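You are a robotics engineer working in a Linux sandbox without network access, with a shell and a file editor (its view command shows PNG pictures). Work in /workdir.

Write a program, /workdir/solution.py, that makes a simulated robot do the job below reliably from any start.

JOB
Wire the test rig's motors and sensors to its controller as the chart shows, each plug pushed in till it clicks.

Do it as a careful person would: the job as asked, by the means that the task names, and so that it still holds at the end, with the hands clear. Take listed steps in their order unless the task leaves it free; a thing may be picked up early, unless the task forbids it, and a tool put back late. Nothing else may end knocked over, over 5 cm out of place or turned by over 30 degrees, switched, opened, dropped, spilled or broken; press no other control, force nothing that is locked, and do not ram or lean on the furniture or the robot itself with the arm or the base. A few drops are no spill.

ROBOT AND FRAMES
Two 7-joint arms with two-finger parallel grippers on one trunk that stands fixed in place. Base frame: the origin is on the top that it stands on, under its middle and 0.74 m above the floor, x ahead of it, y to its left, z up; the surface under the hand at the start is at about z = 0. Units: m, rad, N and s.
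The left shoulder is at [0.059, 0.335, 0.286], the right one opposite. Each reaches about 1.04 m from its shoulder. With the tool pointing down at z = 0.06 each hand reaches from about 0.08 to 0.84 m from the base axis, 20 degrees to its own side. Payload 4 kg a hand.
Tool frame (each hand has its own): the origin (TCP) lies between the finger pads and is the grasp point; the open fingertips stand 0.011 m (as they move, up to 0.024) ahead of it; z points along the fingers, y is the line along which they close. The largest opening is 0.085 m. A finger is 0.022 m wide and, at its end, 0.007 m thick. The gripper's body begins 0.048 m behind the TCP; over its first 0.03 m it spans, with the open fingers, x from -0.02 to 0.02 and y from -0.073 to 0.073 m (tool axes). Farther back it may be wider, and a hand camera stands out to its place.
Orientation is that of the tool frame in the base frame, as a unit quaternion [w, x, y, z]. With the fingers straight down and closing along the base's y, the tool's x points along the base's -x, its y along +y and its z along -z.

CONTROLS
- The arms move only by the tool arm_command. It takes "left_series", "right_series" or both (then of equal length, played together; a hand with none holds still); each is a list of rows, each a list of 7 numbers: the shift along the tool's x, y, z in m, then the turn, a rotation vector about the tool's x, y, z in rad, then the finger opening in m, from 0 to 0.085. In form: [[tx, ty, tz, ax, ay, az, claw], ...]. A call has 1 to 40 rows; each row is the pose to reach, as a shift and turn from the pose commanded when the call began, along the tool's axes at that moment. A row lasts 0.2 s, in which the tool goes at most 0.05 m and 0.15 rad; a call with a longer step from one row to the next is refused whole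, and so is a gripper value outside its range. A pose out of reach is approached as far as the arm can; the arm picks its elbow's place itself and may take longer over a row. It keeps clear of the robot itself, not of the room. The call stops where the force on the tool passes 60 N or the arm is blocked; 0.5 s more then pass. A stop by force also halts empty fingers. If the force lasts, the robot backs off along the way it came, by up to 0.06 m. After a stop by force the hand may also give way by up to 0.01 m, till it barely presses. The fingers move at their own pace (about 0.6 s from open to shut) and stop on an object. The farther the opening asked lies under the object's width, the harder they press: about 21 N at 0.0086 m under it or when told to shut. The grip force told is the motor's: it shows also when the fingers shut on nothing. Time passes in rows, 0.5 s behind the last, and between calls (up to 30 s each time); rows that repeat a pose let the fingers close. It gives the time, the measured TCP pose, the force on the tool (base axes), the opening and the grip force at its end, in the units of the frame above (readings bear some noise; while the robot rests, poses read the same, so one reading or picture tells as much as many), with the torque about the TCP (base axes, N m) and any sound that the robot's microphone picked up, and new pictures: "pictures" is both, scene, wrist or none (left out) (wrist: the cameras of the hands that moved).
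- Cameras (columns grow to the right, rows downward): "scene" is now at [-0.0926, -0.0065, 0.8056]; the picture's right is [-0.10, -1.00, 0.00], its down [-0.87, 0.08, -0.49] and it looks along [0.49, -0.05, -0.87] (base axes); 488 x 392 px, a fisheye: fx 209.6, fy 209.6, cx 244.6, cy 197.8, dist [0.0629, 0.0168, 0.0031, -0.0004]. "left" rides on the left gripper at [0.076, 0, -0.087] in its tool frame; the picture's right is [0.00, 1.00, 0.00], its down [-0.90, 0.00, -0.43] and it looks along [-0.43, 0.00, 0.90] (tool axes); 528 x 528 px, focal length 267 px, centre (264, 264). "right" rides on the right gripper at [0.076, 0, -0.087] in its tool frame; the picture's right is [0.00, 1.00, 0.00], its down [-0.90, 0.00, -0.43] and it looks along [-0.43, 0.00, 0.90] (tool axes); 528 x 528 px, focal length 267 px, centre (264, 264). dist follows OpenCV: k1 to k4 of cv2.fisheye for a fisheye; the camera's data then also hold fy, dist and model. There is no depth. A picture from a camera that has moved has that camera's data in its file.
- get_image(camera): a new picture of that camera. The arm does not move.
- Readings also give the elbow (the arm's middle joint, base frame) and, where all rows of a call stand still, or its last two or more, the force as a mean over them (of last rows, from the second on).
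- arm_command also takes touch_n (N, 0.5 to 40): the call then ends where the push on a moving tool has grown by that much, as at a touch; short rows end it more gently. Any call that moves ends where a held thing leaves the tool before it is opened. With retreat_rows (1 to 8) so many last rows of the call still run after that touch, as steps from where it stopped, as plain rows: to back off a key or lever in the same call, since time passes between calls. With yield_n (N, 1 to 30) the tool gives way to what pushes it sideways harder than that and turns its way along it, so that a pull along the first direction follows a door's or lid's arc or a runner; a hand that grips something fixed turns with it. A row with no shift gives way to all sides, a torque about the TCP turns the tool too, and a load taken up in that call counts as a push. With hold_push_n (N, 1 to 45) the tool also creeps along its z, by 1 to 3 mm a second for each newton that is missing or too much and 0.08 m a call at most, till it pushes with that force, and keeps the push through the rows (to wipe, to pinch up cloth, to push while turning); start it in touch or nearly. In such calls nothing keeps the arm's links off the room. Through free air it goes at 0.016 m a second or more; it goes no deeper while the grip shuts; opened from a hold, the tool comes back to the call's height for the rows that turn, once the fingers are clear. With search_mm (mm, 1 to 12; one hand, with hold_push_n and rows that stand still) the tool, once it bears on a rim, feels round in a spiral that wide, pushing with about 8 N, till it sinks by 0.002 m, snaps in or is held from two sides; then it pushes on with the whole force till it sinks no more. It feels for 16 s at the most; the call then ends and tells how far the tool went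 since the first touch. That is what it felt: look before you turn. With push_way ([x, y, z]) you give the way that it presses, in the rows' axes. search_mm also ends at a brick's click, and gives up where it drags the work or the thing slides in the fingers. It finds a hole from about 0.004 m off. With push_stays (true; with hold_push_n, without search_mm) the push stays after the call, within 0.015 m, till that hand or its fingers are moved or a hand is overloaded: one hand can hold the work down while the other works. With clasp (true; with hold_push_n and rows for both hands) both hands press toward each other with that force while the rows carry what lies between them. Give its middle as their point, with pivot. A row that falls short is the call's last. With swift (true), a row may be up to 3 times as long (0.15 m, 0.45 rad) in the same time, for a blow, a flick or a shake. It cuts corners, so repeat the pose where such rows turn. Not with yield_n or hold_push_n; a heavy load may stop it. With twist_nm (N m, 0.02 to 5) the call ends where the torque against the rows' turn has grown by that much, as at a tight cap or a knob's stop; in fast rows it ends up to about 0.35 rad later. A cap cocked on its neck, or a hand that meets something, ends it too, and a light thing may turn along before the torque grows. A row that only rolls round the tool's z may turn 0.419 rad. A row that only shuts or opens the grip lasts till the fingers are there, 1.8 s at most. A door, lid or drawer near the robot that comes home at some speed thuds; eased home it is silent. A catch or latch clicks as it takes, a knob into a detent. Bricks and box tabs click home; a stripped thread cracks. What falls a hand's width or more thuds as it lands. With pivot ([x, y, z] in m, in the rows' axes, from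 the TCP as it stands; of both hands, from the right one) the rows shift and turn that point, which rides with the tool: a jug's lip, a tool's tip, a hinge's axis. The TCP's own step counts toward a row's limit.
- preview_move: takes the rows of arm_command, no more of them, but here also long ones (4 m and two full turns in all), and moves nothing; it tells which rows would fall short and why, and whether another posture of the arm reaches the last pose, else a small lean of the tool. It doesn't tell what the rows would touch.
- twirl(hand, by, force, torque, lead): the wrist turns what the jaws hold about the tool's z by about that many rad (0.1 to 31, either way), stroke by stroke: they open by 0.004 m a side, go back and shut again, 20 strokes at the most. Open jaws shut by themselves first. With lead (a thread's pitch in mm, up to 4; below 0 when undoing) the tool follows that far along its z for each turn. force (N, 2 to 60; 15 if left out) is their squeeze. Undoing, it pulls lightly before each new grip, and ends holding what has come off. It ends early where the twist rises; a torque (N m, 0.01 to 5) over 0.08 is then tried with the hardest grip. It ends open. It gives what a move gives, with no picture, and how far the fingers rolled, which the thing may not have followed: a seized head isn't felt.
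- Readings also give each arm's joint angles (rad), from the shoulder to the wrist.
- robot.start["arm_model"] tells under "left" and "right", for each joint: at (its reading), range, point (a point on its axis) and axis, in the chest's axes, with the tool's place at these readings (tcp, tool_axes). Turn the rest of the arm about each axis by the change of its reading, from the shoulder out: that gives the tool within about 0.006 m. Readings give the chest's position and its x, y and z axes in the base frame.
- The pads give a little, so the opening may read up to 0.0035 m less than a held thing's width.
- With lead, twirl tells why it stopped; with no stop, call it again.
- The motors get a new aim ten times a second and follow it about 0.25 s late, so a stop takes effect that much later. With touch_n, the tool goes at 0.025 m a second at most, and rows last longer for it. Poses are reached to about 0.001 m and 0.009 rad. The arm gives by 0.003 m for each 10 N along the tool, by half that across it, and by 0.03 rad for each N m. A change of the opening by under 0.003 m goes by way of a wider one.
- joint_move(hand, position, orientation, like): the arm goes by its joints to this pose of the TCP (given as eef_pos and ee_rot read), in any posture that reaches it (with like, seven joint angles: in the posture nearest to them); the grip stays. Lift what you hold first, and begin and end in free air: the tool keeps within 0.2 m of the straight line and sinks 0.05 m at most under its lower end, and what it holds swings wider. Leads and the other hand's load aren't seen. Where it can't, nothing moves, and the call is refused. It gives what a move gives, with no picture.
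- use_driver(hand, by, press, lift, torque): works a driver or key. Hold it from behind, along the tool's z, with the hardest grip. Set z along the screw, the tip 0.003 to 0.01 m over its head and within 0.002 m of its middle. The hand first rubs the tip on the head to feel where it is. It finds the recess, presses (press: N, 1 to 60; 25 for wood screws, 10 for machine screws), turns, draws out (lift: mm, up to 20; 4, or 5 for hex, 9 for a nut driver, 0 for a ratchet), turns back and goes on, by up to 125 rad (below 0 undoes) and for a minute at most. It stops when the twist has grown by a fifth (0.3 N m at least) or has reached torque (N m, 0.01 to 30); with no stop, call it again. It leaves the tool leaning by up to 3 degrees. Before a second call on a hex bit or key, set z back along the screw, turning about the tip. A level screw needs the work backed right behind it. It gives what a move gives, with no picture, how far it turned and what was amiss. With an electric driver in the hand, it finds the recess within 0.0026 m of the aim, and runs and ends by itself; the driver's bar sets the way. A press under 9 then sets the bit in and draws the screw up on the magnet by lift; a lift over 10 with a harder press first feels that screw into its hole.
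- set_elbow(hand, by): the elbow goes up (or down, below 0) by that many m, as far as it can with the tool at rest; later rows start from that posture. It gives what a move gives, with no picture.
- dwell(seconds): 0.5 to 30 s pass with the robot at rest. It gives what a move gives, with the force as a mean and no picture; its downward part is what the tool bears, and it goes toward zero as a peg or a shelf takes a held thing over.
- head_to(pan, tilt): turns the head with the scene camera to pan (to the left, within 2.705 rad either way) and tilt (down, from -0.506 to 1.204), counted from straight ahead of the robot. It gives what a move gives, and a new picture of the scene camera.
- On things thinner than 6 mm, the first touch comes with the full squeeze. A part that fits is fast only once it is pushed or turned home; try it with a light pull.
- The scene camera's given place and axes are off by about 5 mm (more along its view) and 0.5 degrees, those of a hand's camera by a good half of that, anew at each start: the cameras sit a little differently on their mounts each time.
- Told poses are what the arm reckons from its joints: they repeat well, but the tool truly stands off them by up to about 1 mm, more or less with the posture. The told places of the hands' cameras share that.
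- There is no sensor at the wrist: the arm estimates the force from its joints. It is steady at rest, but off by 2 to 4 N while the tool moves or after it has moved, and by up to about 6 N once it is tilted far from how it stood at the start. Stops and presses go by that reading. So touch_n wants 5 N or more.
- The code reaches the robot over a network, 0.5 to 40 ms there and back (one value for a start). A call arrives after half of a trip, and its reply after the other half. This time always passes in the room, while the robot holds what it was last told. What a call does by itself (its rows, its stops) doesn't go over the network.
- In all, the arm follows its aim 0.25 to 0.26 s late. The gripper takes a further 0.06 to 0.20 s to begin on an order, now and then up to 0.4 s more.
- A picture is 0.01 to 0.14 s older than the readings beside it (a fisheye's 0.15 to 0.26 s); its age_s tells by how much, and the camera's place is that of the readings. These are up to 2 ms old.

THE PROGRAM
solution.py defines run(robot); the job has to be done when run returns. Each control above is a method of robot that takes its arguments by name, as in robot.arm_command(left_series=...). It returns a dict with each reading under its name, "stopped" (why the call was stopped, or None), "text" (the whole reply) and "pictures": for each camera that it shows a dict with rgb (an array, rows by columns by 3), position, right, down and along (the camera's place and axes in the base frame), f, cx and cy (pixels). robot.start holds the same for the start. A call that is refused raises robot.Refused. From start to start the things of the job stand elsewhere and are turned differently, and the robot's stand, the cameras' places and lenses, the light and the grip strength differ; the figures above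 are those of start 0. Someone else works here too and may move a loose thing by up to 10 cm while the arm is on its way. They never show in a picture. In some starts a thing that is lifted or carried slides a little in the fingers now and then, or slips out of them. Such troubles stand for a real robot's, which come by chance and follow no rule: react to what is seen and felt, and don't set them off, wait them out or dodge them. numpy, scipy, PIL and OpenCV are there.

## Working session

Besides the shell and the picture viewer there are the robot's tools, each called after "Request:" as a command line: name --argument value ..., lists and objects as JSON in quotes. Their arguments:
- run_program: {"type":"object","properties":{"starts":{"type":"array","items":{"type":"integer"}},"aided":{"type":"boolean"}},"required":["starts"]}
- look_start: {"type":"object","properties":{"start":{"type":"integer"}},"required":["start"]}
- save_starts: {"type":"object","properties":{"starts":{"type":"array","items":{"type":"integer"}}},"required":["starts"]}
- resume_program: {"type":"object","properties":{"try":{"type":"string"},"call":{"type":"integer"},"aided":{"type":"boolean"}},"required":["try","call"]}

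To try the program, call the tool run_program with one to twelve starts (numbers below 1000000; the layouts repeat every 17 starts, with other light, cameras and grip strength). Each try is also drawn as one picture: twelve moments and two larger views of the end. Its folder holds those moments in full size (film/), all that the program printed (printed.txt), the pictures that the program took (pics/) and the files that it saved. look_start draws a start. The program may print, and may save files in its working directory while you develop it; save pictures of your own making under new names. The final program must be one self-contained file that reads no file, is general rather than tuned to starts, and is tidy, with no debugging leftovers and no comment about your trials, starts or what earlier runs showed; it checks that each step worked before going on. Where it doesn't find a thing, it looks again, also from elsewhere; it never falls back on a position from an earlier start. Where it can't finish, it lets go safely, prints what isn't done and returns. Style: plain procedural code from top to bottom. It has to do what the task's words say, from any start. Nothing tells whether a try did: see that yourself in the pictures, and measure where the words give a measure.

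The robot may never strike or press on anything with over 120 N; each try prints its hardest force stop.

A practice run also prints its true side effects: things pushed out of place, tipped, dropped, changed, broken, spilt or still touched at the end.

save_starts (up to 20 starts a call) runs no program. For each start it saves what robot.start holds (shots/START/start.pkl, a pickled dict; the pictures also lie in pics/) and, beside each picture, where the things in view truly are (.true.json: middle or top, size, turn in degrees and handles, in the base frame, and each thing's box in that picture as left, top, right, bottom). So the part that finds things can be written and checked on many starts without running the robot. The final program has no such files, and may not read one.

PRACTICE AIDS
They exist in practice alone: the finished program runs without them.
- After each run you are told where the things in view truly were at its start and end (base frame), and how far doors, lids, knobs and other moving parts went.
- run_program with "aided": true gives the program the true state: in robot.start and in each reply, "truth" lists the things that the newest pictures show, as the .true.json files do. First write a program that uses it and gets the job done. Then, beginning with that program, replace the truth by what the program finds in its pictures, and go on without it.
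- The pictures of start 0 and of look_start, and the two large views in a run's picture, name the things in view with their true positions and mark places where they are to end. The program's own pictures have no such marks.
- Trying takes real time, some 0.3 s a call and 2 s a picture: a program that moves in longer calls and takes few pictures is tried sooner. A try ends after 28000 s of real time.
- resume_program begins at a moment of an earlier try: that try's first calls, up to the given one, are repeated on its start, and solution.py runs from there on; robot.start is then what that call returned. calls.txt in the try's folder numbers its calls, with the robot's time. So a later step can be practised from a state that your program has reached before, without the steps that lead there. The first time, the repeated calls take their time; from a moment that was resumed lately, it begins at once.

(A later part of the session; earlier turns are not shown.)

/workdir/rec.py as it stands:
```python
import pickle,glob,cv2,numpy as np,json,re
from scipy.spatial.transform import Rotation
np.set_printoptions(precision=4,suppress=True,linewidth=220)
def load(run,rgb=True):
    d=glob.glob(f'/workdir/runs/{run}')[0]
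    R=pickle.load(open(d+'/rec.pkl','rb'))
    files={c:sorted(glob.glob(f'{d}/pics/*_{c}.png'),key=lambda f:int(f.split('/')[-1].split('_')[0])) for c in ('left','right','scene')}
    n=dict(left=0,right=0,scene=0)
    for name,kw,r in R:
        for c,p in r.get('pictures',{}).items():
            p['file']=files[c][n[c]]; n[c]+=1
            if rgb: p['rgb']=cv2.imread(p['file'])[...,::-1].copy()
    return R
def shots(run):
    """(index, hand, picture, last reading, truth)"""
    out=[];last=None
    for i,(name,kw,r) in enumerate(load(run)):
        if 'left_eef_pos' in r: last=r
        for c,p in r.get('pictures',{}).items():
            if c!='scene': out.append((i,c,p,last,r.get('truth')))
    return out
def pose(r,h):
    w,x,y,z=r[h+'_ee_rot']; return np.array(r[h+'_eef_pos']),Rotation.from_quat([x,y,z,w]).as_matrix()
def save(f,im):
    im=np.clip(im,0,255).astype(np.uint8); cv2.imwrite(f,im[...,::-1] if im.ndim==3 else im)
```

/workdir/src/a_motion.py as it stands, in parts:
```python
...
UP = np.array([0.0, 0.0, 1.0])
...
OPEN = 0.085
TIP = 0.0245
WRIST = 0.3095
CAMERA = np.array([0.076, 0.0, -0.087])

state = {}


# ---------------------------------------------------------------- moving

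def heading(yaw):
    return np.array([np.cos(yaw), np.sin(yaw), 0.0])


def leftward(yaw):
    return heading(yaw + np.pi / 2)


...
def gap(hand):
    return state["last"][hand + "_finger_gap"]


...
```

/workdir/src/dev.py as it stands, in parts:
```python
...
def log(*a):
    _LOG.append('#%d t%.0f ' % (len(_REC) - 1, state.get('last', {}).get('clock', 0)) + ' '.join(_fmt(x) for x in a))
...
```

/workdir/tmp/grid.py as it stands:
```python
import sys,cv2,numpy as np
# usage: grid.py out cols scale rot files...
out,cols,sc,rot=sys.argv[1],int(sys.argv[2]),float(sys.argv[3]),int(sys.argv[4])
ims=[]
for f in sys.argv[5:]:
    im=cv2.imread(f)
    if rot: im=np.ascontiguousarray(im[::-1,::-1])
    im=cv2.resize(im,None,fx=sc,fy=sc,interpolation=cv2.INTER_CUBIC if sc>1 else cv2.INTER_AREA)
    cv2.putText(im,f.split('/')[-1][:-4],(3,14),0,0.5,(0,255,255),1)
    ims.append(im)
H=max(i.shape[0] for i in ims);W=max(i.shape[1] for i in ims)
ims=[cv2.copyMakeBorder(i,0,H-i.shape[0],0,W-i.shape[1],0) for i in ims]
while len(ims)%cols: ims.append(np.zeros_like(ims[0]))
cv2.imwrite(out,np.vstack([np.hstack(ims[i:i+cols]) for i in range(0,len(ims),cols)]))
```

```bash
cd /workdir; cat > src/b_camera.py <<'E'

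# ---------------------------------------------------------------- cameras

def project(view, points):
    """Pixel (column, row) of points, with pixel middles at whole numbers."""
    local = (np.asarray(points, float) - view["position"]) @ view["axes"].T
    return view["f"] * local[..., :2] / np.maximum(local[..., 2:], 1e-3) + view["centre"]


def meet(view, pixels, point, normal):
    """Where the sight lines through pixels meet a plane."""
    flat = (np.asarray(pixels, float) - view["centre"]) / view["f"]
    rays = flat @ view["axes"][:2] + view["axes"][2]
    return view["position"] + rays * ((point - view["position"]) @ normal / (rays @ normal))[..., None]


def at_height(view, points, z):
    """Slide points along their sight lines to the height z."""
    rays = np.asarray(points, float) - view["position"]
    return view["position"] + rays * ((z - view["position"][2]) / rays[..., 2])[..., None]


def sample(view, points):
    """Colours seen at a 2-D array of points, and whether each lies in the picture short of the fingertips."""
    pixels = project(view, points).astype(np.float32)
    colours = cv2.remap(view["rgb"], pixels[..., 0], pixels[..., 1], cv2.INTER_LINEAR)
    free = (pixels.min(-1) >= 0) & (pixels[..., 0] <= view["rgb"].shape[1] - 1) & (pixels[..., 1] < view["tip_row"])
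    return colours, free


def grid(origin, first, first_steps, second, second_steps):
    return origin + first_steps[:, None, None] * first + second_steps[None, :, None] * second


def look(hand):
    """Take a picture with a hand's camera, and place the camera by the hand's pose."""
    picture = state["robot"].get_image(camera=hand)["pictures"][hand]
    position, axes = pose(hand)
    view = {"rgb": picture["rgb"].astype(np.float32), "f": picture["f"],
            "centre": np.array([picture["cx"], picture["cy"]]) - 0.5,
            "axes": np.array([picture["right"], picture["down"], picture["along"]], float),
            "position": position + axes @ state["mount"][hand], "tcp": position, "tool": axes}
    ahead = TIP - (TIP - 0.011) * (gap(hand) / OPEN) ** 2
    view["tip_row"] = project(view, position + axes @ [0.011, 0.0, ahead])[1] - 3
    return view


def find_mount(views):
    """The camera's place on the hand, from the edges of the open fingers in its pictures."""
    light = np.max([view["rgb"].mean(2) for view in views], 0)
    light = cv2.GaussianBlur(np.minimum(light, np.median(light[:250])), (0, 0), 0.7)
    edge, outward = [], []
    for side in (-1, 1):
        for t in np.linspace(0, 1, 10):
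            edge += [[-0.011, side * OPEN / 2, -0.018 + 0.026 * t], [-0.009 + 0.016 * t, side * OPEN / 2, 0.011],
                     [0.011, side * (OPEN / 2 + 0.002 + 0.005 * t), 0.011]]
            outward += [[0, -side, 0], [0, -side, 0], [0, 0, 1]]
    edge, outward = np.array(edge), np.array(outward, float)
    camera = dict(views[0], position=np.zeros(3), axes=views[0]["axes"] @ views[0]["tool"])
    mount = CAMERA + EDGE_BIAS
    for step, n, width in ((0.001, 8, 0.0012), (0.0003, 4, 0.0006), (0.0001, 4, 0.0005)):
        trials = mount + step * (np.indices([2 * n + 1] * 3).reshape(3, -1).T - n)
        out, inside = (project(camera, edge + s * width * outward - trials[:, None]).T[::-1] for s in (1, -1))
        contrast = map_coordinates(light, out, order=1) - map_coordinates(light, inside, order=1)
        mount = trials[np.sqrt(np.clip(contrast, 0, None)).sum(0).argmax()]
    return mount - EDGE_BIAS


def table_map(view, middle, half, cell, z, yaw=0.0):
    """A patch of the table from above: how dark and how blue each cell is against the bare table."""
    steps = [np.arange(-round(h / cell), round(h / cell) + 1) * cell for h in half]
    points = grid(np.array([middle[0], middle[1], z]), heading(yaw), steps[0], leftward(yaw), steps[1])
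    colours, seen = sample(view, points)
    colours = colours + 2.0
    open_table = seen & ~hidden_by_rig(view, points)
    ground = np.median(colours[open_table if open_table.any() else ~open_table], 0)
    small = (max(2, int(half[1] / 0.003)), max(2, int(half[0] / 0.003)))
    for spread, low, high in ((0.07, 0.6, 1.4), (0.045, 0.8, 1.2), (0.035, 0.88, 1.12)):
        ratio = colours / ground
        light = ratio.mean(2)
        bare = open_table & (light > low) & (light < high) & (np.ptp(ratio, axis=2) < spread * light + 0.02)
        weighted = np.dstack([colours, np.ones_like(light)]) * bare[..., None]
        weighted = cv2.resize(weighted.astype(np.float32), small, interpolation=cv2.INTER_AREA)
        weighted = cv2.GaussianBlur(weighted, (0, 0), 2.0) + 0.01 * cv2.GaussianBlur(weighted, (0, 0), 10)
        weighted = cv2.resize(weighted, light.shape[::-1])
        ground = (weighted[..., :3] + 1e-6 * ground) / (weighted[..., 3:] + 1e-6)
    ratio = (colours / ground).astype(np.float32)
    light = ratio.mean(2)
    return {"view": view, "points": points, "cell": cell, "yaw": yaw, "seen": seen, "open": open_table,
            "light": np.where(seen, light, 1), "dark": np.clip((0.78 - light) / 0.38, 0, 1) * seen,
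            "blue": np.clip(ratio[..., 2] - ratio[..., 0], -0.08, 0.25) * seen}

E
cat > tmp/t1.py <<'E'
import sys; sys.path.insert(0,'/workdir')
import rec
from rec import np,cv2,save
G={}
def build(parts,extra=''):
    exec(''.join(open(f'/workdir/src/{p}.py').read() for p in parts)+extra,G); return G
class Fake:
    def __init__(s,h,p): s.h=h;s.p=p
    def get_image(s,camera): return {'pictures':{camera:s.p}}
def mk(shot):
    i,h,p,r,t=shot
    G['state'].update(robot=Fake(h,p),last=r); G['state'].setdefault('mount',dict(left=G['CAMERA'],right=G['CAMERA']))
    v=G['look'](h); v['truth']=t; v['hand']=h; v['i']=i; v['gap']=r[h+'_finger_gap']; return v
def views(run):
    S=rec.shots(run); G['state']['mount']=dict(left=G['CAMERA'],right=G['CAMERA'])
    V=[mk(s) for s in S]
    for h in ('left','right'):
        G['state']['mount'][h]=G['find_mount']([v for v in V if v['hand']==h and v['gap']>0.083][:4])
    return [mk(s) for s in S]
E
python - <<'E'
import sys; sys.path.insert(0,'tmp')
from t1 import *
build(['a_motion','b_camera'],'''
EDGE_BIAS=np.array([0.0011,0,0.0019])
def hidden_by_rig(view,P): return (P[...,0]>state['face']-0.005)&(abs(P[...,1]-state['cy'])<0.33)
''')
out=[]
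for s in (0,3,7,15):
    V=views(f'006_start{s}'); print(s,G['state']['mount'])
    v=[v for v in V if v['gap']>0.08][-1 if s%2 else -2]
    rig=[t for vv in V for t in (vv['truth'] or []) if t['name']=='test rig'][0]['centre']
    G['state'].update(face=rig[0]-0.06,cy=rig[1])
    m=G['table_map'](v,(0.24,rig[1]),(0.2,0.45),0.0015,0.0065)
    out.append(np.hstack([m['light']*150,m['dark']*255,m['blue']*800+80])[::-1,::-1])
save('tmp/a.png',np.vstack(out))
E
```

```text
0 {'left': array([ 0.0759,  0.0014, -0.0887]), 'right': array([ 0.0777, -0.0002, -0.0854])}
3 {'left': array([ 0.0767, -0.0008, -0.0896]), 'right': array([ 0.0746,  0.0004, -0.0873])}
7 {'left': array([ 0.0729,  0.0003, -0.0832]), 'right': array([ 0.0776, -0.0001, -0.0879])}
15 {'left': array([ 0.0749, -0.001 , -0.0884]), 'right': array([ 0.0747,  0.0004, -0.0866])}
```

View /workdir/tmp/a.png

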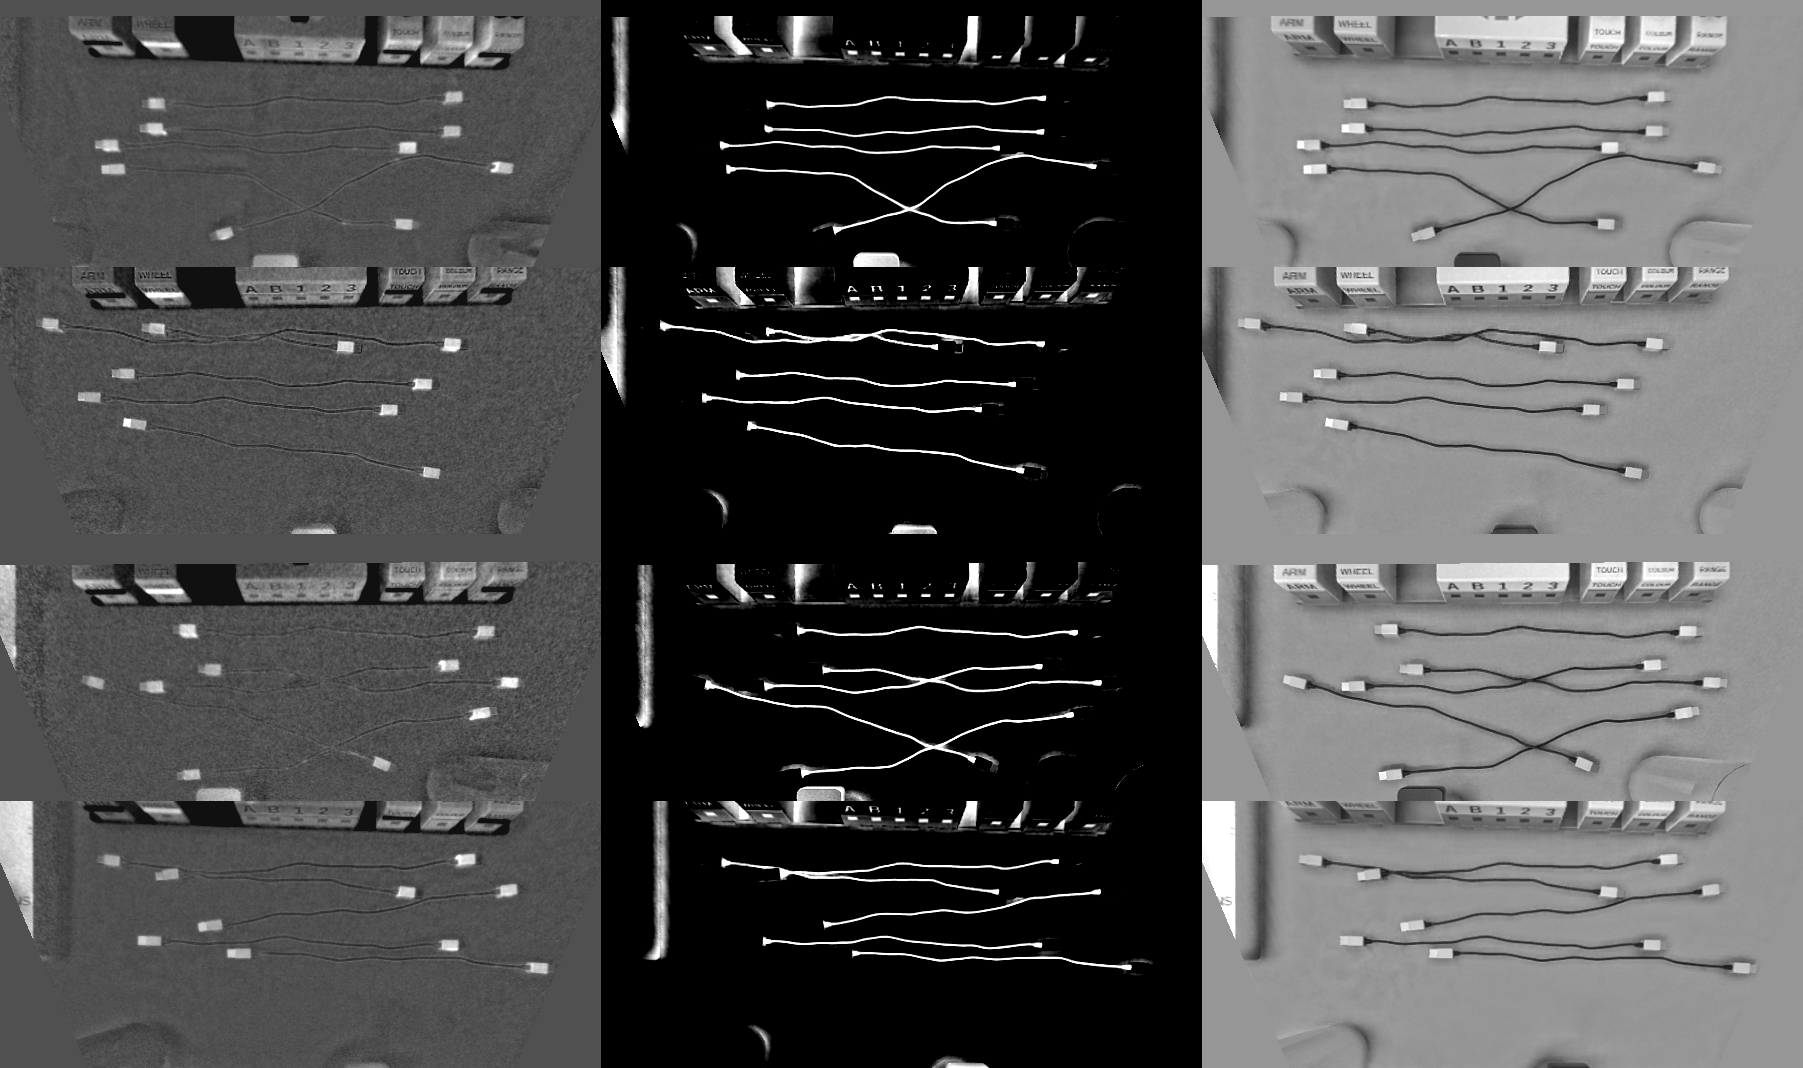

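```bash
cd /workdir; cat > src/c_rig.py <<'E'

# ---------------------------------------------------------------- the rig and the chart

def rig_point(ahead, left, z):
    """A point given from the middle of the rig's front face."""
    rig = state["rig"]
    return rig["middle"] + ahead * heading(rig["yaw"]) + left * leftward(rig["yaw"]) + z * UP


def rig_coordinates(points):
    rig = state["rig"]
    offset = np.asarray(points) - rig["middle"]
    return offset @ heading(rig["yaw"]), offset @ leftward(rig["yaw"]), offset[..., 2]


def hidden_by_rig(view, points):
    hidden = np.zeros(points.shape[:-1], bool)
    for z in (0.0, 0.03, RIG_HEIGHT):
        ahead, left, _ = rig_coordinates(at_height(view, points, z))
        hidden |= (ahead > -0.003) & (ahead < 0.25) & (abs(left) < RIG_LENGTH / 2)
    return hidden


def find_board(view):
    """Middle and yaw of the front edge of the rig's wooden board, or None."""
    cell = 0.002
    xs, ys = np.arange(0.15, 0.62, cell), np.arange(-0.6, 0.6, cell) + view["position"][1]
    colours, seen = sample(view, grid(0.004 * UP, heading(0), xs, leftward(0), ys))
    warmth = np.log((colours[..., 0] + 8) / (colours[..., 2] + 8))
    wood = np.clip((warmth - np.median(warmth[seen]) - 0.08) / 0.2, 0, 1) * seen
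    wood = cv2.GaussianBlur(wood.astype(np.float32), (0, 0), 0.7)
    columns = np.arange(len(ys))
    best = (0.0, None, None)
    for slope in np.arange(-0.4, 0.4, 0.004):
        rows = np.arange(len(xs))[:, None] + slope * (columns - len(ys) / 2)
        level = cv2.remap(wood, np.tile(columns, (len(xs), 1)).astype(np.float32), rows.astype(np.float32),
                          cv2.INTER_LINEAR)
        rise = (level[4:] * (1 - level[:-4]) ** 4).sum(1)
        if rise.max() > best[0]:
            best = (rise.max(), slope, rise.argmax() + 4, level)
    if best[0] * cell < 0.25 * RIG_LENGTH:
        return None
    _, slope, at, level = best
    along = np.flatnonzero(median_filter(level[at - 1:at + 4].max(0), 5) > 0.25)
    ends = along[[0, -1]]
    if abs(np.ptp(ends) * cell * np.hypot(1, slope) - RIG_LENGTH) > 0.04:
        return None
    x = xs[0] + cell * (at + slope * (ends.mean() - len(ys) / 2))
    return {"middle": np.array([x, ys[0] + cell * ends.mean(), 0.0]), "yaw": -np.arctan(slope)}


def face_patch(view, left, half, low, high, cell=0.0005):
    """The rig's front as seen square on, rows from the top down and columns from the left."""
    heights, lefts = np.arange(high, low, -cell), left + np.arange(half, -half, -cell)
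    points = grid(rig_point(0, 0, 0), UP, heights, leftward(state["rig"]["yaw"]), lefts)
    return (*sample(view, points), points)


def box_mean(image, width, height, right=0, down=0):
    return np.roll(cv2.blur(image, (width, height)), (-down, -right), (0, 1))


def socket_response(colours):
    """How much each cell of a face patch looks like the middle of a socket: a dark oblong in an even band."""
    light = np.log(colours.mean(2) + 4)
    inside = box_mean(light, 25, 17)
    quarters = np.max([box_mean(light, 7, 5, dx, dy) for dx in (-6, 0, 6) for dy in (-3, 3)], 0)
    sides = np.array([box_mean(light, 5, 13, -17), box_mean(light, 5, 13, 17),
                      box_mean(light, 21, 5, 0, -13), box_mean(light, 21, 5, 0, 13)])
    return sides.mean(0) - inside, sides.min(0) - quarters - 0.5 * abs(sides[0] - sides[1])


def see_sockets(view):
    """The empty sockets in a picture, each with the colour of its stripe and the label over it."""
    colours, seen, points = face_patch(view, rig_coordinates(view["position"])[1], 0.17, 0.005, 0.065)
    contrast, solid = socket_response(colours)
    whole = box_mean(seen.astype(np.float32), 61, 41) > 0.99
    peaks = (contrast == maximum_filter(contrast, 31)) & (solid > 0.15) & whole
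    found = []
    for point in points[peaks & (abs(points[..., 2] - SOCKET_Z) < 0.013)]:
        found.append({"at": at_height(view, point, SOCKET_Z), "view": view})
    return found


def glyph(ink):
    """The biggest mark in a patch, brought to one size."""
    count, labels, stats, _ = cv2.connectedComponentsWithStats((ink > (ink.max() + np.median(ink)) / 2).astype(np.uint8))
    if count < 2:
        return np.zeros(400)
    mark = 1 + stats[1:, 4].argmax()
    x, y, w, h = stats[mark, :4]
    shape = cv2.resize((labels == mark)[y:y + h, x:x + w].astype(np.float32), (20, 20), interpolation=cv2.INTER_AREA)
    shape = cv2.GaussianBlur(shape, (0, 0), 1.0).ravel()
    shape -= shape.mean()
    return shape / (np.linalg.norm(shape) + 1e-9)


def hue_of(colour, white):
    """A colour's place in the colour circle, its length being the saturation."""
    r, g, b = np.moveaxis(colour / white, -1, 0)
    return np.stack([r - (g + b) / 2, 0.866 * (g - b)], -1) / (np.maximum(np.maximum(r, g), b)[..., None] + 1e-6)


def read_sockets(views):
    """Set the rig's place from close pictures, and list its sockets from left to right."""
    found = [socket for view in views for socket in see_sockets(view)]
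    if len(found) < 4:
        return []
    ahead, left, _ = rig_coordinates(np.array([socket["at"] for socket in found]))
    lines = [np.polyfit(left[[i, j]], ahead[[i, j]], 1) for i in range(len(left)) for j in range(len(left))
             if left[i] - left[j] > 0.1] or [np.array([0.0, np.median(ahead)])]
    in_line = max((abs(np.polyval(line, left) - ahead) < 0.003 for line in lines), key=np.sum)
    slope, shift = np.polyfit(left[in_line], ahead[in_line], 1)
    state["rig"] = {"middle": rig_point(shift, 0, 0), "yaw": state["rig"]["yaw"] - np.arctan(slope)}
    sockets = []
    for socket in sorted((s for s, good in zip(found, in_line) if good),
                         key=lambda s: np.linalg.norm(s["at"] - s["view"]["position"])):
        left = rig_coordinates(socket["at"])[1]
        if any(abs(left - known["left"]) < 0.015 for known in sockets):
            continue
        label = face_patch(socket["view"], left, 0.013, 0.0505, 0.0705)[0]
        stripe = face_patch(socket["view"], left, 0.013, 0.044, 0.054)[0].mean(1)
        hues = hue_of(stripe, np.percentile(label, 75, (0, 1)))
        sockets.append({"left": left, "hue": hues[np.linalg.norm(hues, axis=1).argmax()],
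                        "glyph": glyph(-label.mean(2))})
    return sorted(sockets, key=lambda socket: -socket["left"])


def read_chart(view):
    """The chart's rows from the top down: the port's mark on a dark tile, and the colour it leads to."""
    image = np.ascontiguousarray(view["rgb"][int(view["tip_row"]) + 8::-1, ::-1])
    light = image.mean(2)
    paper = np.median(image[light > np.percentile(light, 70)], 0)
    hues = hue_of(cv2.GaussianBlur(image, (0, 0), 0.8), paper)
    vivid = (np.linalg.norm(hues, axis=2) > 0.4) & (image.max(2) > 0.2 * paper.max())
    inked = cv2.morphologyEx(((light < 0.55 * paper.mean()) & ~vivid).astype(np.uint8), cv2.MORPH_CLOSE, np.ones((1, 1)))
    outlines = cv2.findContours(inked, cv2.RETR_EXTERNAL, cv2.CHAIN_APPROX_SIMPLE)[0]
    blocks = []
    for mask in (vivid.astype(np.uint8), cv2.drawContours(inked, outlines, -1, 1, -1)):
        mask = cv2.morphologyEx(mask, cv2.MORPH_OPEN, np.ones((9, 9), np.uint8))
        _, _, stats, middles = cv2.connectedComponentsWithStats(mask)
        blocks.append([(m, s[2], s[3]) for s, m in zip(stats[1:], middles[1:]) if s[4] > 0.7 * s[2] * s[3]])
    rows = []
    for (x, y), width, height in blocks[0]:
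        tiles = [(abs(m[1] - y), *m, w, h) for m, w, h in blocks[1] if 2 * width < x - m[0] < 7 * width
                 and w > 1.3 * h and 0.7 < h / height < 1.4 and abs(m[1] - y) < 0.6 * height]
        if tiles and 0.6 < width / height < 1.7:
            rows.append({"hue": hues[int(y) - 2:int(y) + 3, int(x) - 2:int(x) + 3].mean((0, 1)), "tile": min(tiles)[1:]})
    rows.sort(key=lambda entry: entry["tile"][1])
    if len(rows) < 2:
        return []
    lean = np.polyfit([entry["tile"][1] for entry in rows], [entry["tile"][0] for entry in rows], 1)[0]
    for entry in rows:
        x, y, w, h = entry.pop("tile")
        down, right = np.meshgrid(np.linspace(-0.41, 0.41, 48) * h, np.linspace(-0.3, 0.3, 48) * w, indexing="ij")
        entry["glyph"] = glyph(map_coordinates(light, [y + down, x + right + lean * down], order=1))
    return rows


def pair_up(sockets, chart):
    """The (device, port) sockets that the chart's rows join, or [] if chart and rig don't agree."""
    devices = [socket for socket in sockets if np.linalg.norm(socket["hue"]) > 0.38]
    ports = [socket for socket in sockets if np.linalg.norm(socket["hue"]) <= 0.38]
    if not chart or len(devices) != len(chart) or len(ports) != len(chart):
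        return []
    apart = np.array([[abs(np.angle(complex(*entry["hue"]) / complex(*device["hue"]))) for device in devices]
                      for entry in chart])
    alike = np.array([[entry["glyph"] @ port["glyph"] for port in ports] for entry in chart])
    rows, by_colour = linear_sum_assignment(apart ** 2)
    _, by_mark = linear_sum_assignment(-alike - 0.1 * np.eye(len(chart)))
    if apart[rows, by_colour].max() > 0.5:
        return []
    return [(devices[d], ports[p]) for d, p in zip(by_colour, by_mark)]

E
python - <<'E'
import re
s=open('/workdir/src/a_motion.py').read()
s=s.replace('''CAMERA = np.array([0.076, 0.0, -0.087])
''','''CAMERA = np.array([0.076, 0.0, -0.087])
EDGE_BIAS = np.array([0.0011, 0.0, 0.0019])

# The rig and its leads, in m.
RIG_LENGTH = 0.62
RIG_HEIGHT = 0.072
SOCKET_Z = 0.036
BODY = np.array([0.024, 0.015, 0.013])
NOSE = 0.0125
BOOT = 0.010
CABLE = 0.40
''')
open('/workdir/src/a_motion.py','w').write(s)
E
cat > tmp/t2.py <<'E'
import sys; sys.path.insert(0,'/workdir/tmp')
from t1 import *
build(['a_motion','b_camera','c_rig'])
S=G['state']
for s in (0,1,3,5,7,10,15):
    V=views(f'006_start{s}'); R=[v for v in V if v['hand']=='right']
    rig=([t for vv in V for t in (vv['truth'] or []) if t['name']=='test rig']+[dict(centre=[0,0],yaw=0)])[0]
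    b=G['find_board'](R[1]); print(s,'true',rig['centre'][0]-0.06,rig['centre'][1],rig['yaw']+90,'board',b['middle'],np.degrees(b['yaw']))
    S['rig']=b
    so=G['read_sockets'](R[3:6]); print('   ',S['rig']['middle'],np.degrees(S['rig']['yaw']),np.array([x['left'] for x in so]))
    print('    resid',np.array([G['rig_coordinates'](x['at'])[0]*1000 for v in R[3:6] for x in G['see_sockets'](v)]).round(1))
    ch=G['read_chart'](R[2])
    print('    ',[(round(float(np.linalg.norm(x['hue'])),2),int(np.degrees(np.angle(complex(*x['hue']))))) for x in so],[int(np.degrees(np.angle(complex(*x['hue'])))) for x in ch])
    ports=[x for x in so if np.linalg.norm(x['hue'])<0.38]
    A=np.array([[e['glyph']@p['glyph'] for p in ports] for e in ch]); print('    ',np.diag(A).round(2),(A-9*np.eye(5)).max().round(2))
E
python tmp/t2.py
```

```text
Traceback (most recent call last):
  File "/workdir/tmp/t2.py", line 8, in <module>
    b=G['find_board'](R[1]); print(s,'true',rig['centre'][0]-0.06,rig['centre'][1],rig['yaw']+90,'board',b['middle'],np.degrees(b['yaw']))
                                                                                                         ~^^^^^^^^^^
TypeError: 'NoneType' object is not subscriptable
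```

```bash
cd /workdir; python - <<'E'
import sys; sys.path.insert(0,'/workdir/tmp')
from t1 import *
build(['a_motion','b_camera','c_rig']); globals().update({k:v for k,v in G.items() if k[0]!='_'})
out=[]
for s in (0,3,7,15):
    view=[v for v in views(f'006_start{s}') if v['hand']=='right'][1]
    cell=0.002
    xs, ys = np.arange(0.25, 0.5, cell), np.arange(-0.45, 0.5, cell) + view["position"][1]
    colours, seen = sample(view, grid(0.004 * UP, heading(0), xs, leftward(0), ys))
    warmth = np.log((colours[..., 0] + 8) / (colours[..., 2] + 8))
    w=(warmth - np.median(warmth[seen]))
    out.append(np.hstack([colours,np.dstack([w*400+60]*3)*seen[...,None]])[::-1,::-1])
save('tmp/a.png',cv2.resize(np.vstack(out),None,fx=2,fy=2))
E
```

```text
(no output)
```

View /workdir/tmp/a.png

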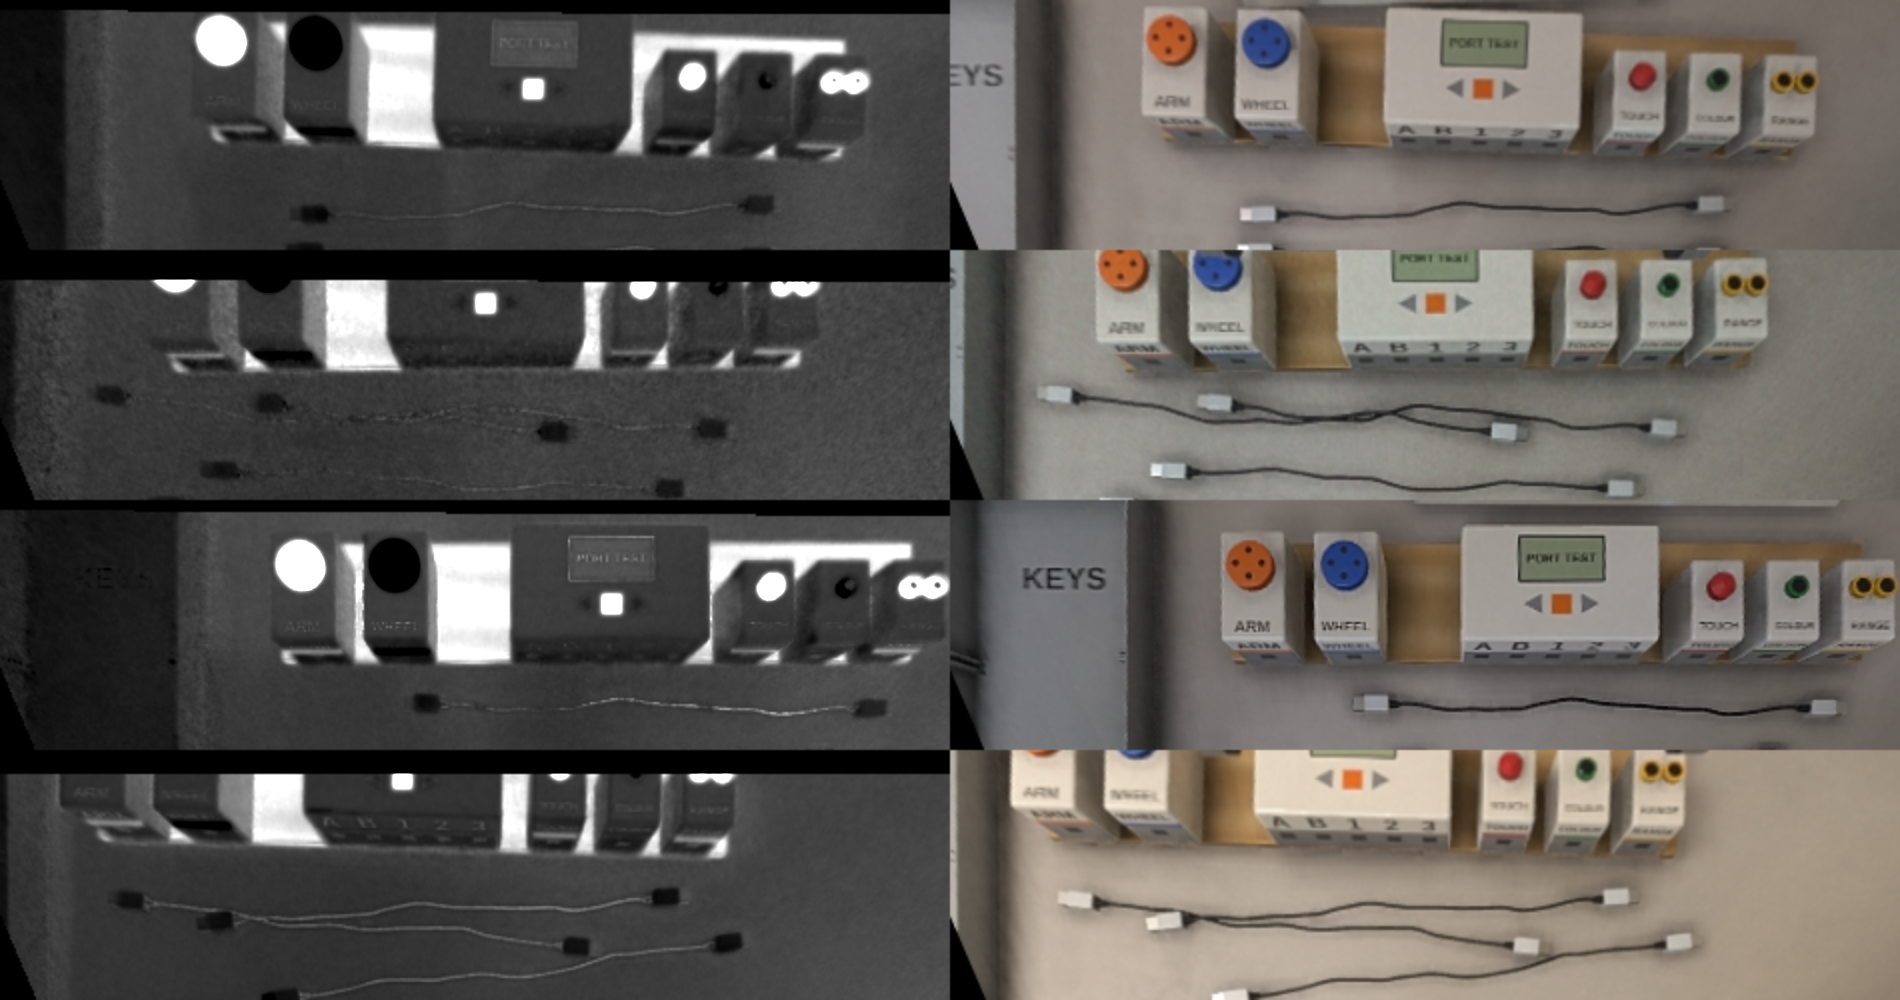

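```bash
cd /workdir; python - <<'E'
s=open('src/c_rig.py').read()
s=s.replace('''        rise = (level[4:] * (1 - level[:-4]) ** 4).sum(1)
        if rise.max() > best[0]:
            best = (rise.max(), slope, rise.argmax() + 4, level)
    if best[0] * cell < 0.25 * RIG_LENGTH:''','''        totals = level.sum(1)
        rise = totals[5:] - 2 * totals[2:-3] - totals[1:-4] - totals[:-5]
        if rise.max() > best[0]:
            best = (rise.max(), slope, rise.argmax() + 5, level)
    if best[0] * cell < 0.1 * RIG_LENGTH:''')
s=s.replace("median_filter(level[at - 1:at + 4].max(0), 5) > 0.25)","median_filter(level[at - 2:at + 3].max(0), 3) > 0.4)")
s=s.replace('''    ends = along[[0, -1]]
''','''    along = along[abs(along - np.median(along)) * cell < 0.8 * RIG_LENGTH]
    ends = along[[0, -1]]
''')
s=s.replace('''    inked = cv2.morphologyEx(((light < 0.55 * paper.mean()) & ~vivid).astype(np.uint8), cv2.MORPH_CLOSE, np.ones((1, 1)))''','''    inked = ((light < 0.55 * paper.mean()) & ~vivid).astype(np.uint8)''')
open('src/c_rig.py','w').write(s)
E
python tmp/t2.py
```

```text
0 true 0.341 -0.029 -2.0 board [ 0.3511 -0.0268  0.    ] -1.83283950594208
    [ 0.3436 -0.0265  0.    ] -1.8654741365489007 [ 0.2661  0.1852  0.0646  0.0326 -0.0007 -0.034  -0.0668 -0.1363 -0.2015]
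    resid [ 0.5  0.5  0.5  0.5 -0.  -0.   0.  -0.  -0.  -0.5 -0.5 -0.5 -0.  -0.   0.  -0.  -0.5 -0.5]
     [(0.65, 20), (0.6, -133), (0.06, -125), (0.06, -131), (0.06, -132), (0.06, -131), (0.07, -134), (0.8, 1), (0.5, 139)] [-136, 22, 46, 0, 142]
     [0.97 0.96 0.98 0.95 0.97] 0.55
1 true 0.388 0.024 -1.0 board [0.3946 0.0253 0.    ] -1.6038627711549513
    [0.3883 0.0255 0.    ] -1.547331843482273 [ 0.2651  0.185   0.0655  0.0329 -0.0003 -0.0335 -0.066  -0.1351 -0.2002 -0.2654]
    resid [-0.   0.  -0.  -0.5 -0.5 -0.5  0.5 -0.  -0.  -0.  -0.   0.   0.5  0.  -0.  -0.  -0.  -0.  -0. ]
     [(0.62, 20), (0.61, -134), (0.06, -132), (0.05, -127), (0.06, -130), (0.06, -131), (0.05, -129), (0.7, 2), (0.47, 134), (0.65, 44)] [22, 47, 0, 141]Traceback (most recent call last):
  File "/workdir/tmp/t2.py", line 15, in <module>
    A=np.array([[e['glyph']@p['glyph'] for p in ports] for e in ch]); print('    ',np.diag(A).round(2),(A-9*np.eye(5)).max().round(2))
                                                                                                        ~^~~~~~~~~~~~
ValueError: operands could not be broadcast together with shapes (4,5) (5,5) 
```

```bash
cd /workdir; python tmp/grid.py tmp/a.png 4 0.8 1 $(for s in 0 1 3 5 7 10 15; do ls runs/006_start$s/pics/*_right.png | sed -n 3p; done)
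```

```text
(no output)
```

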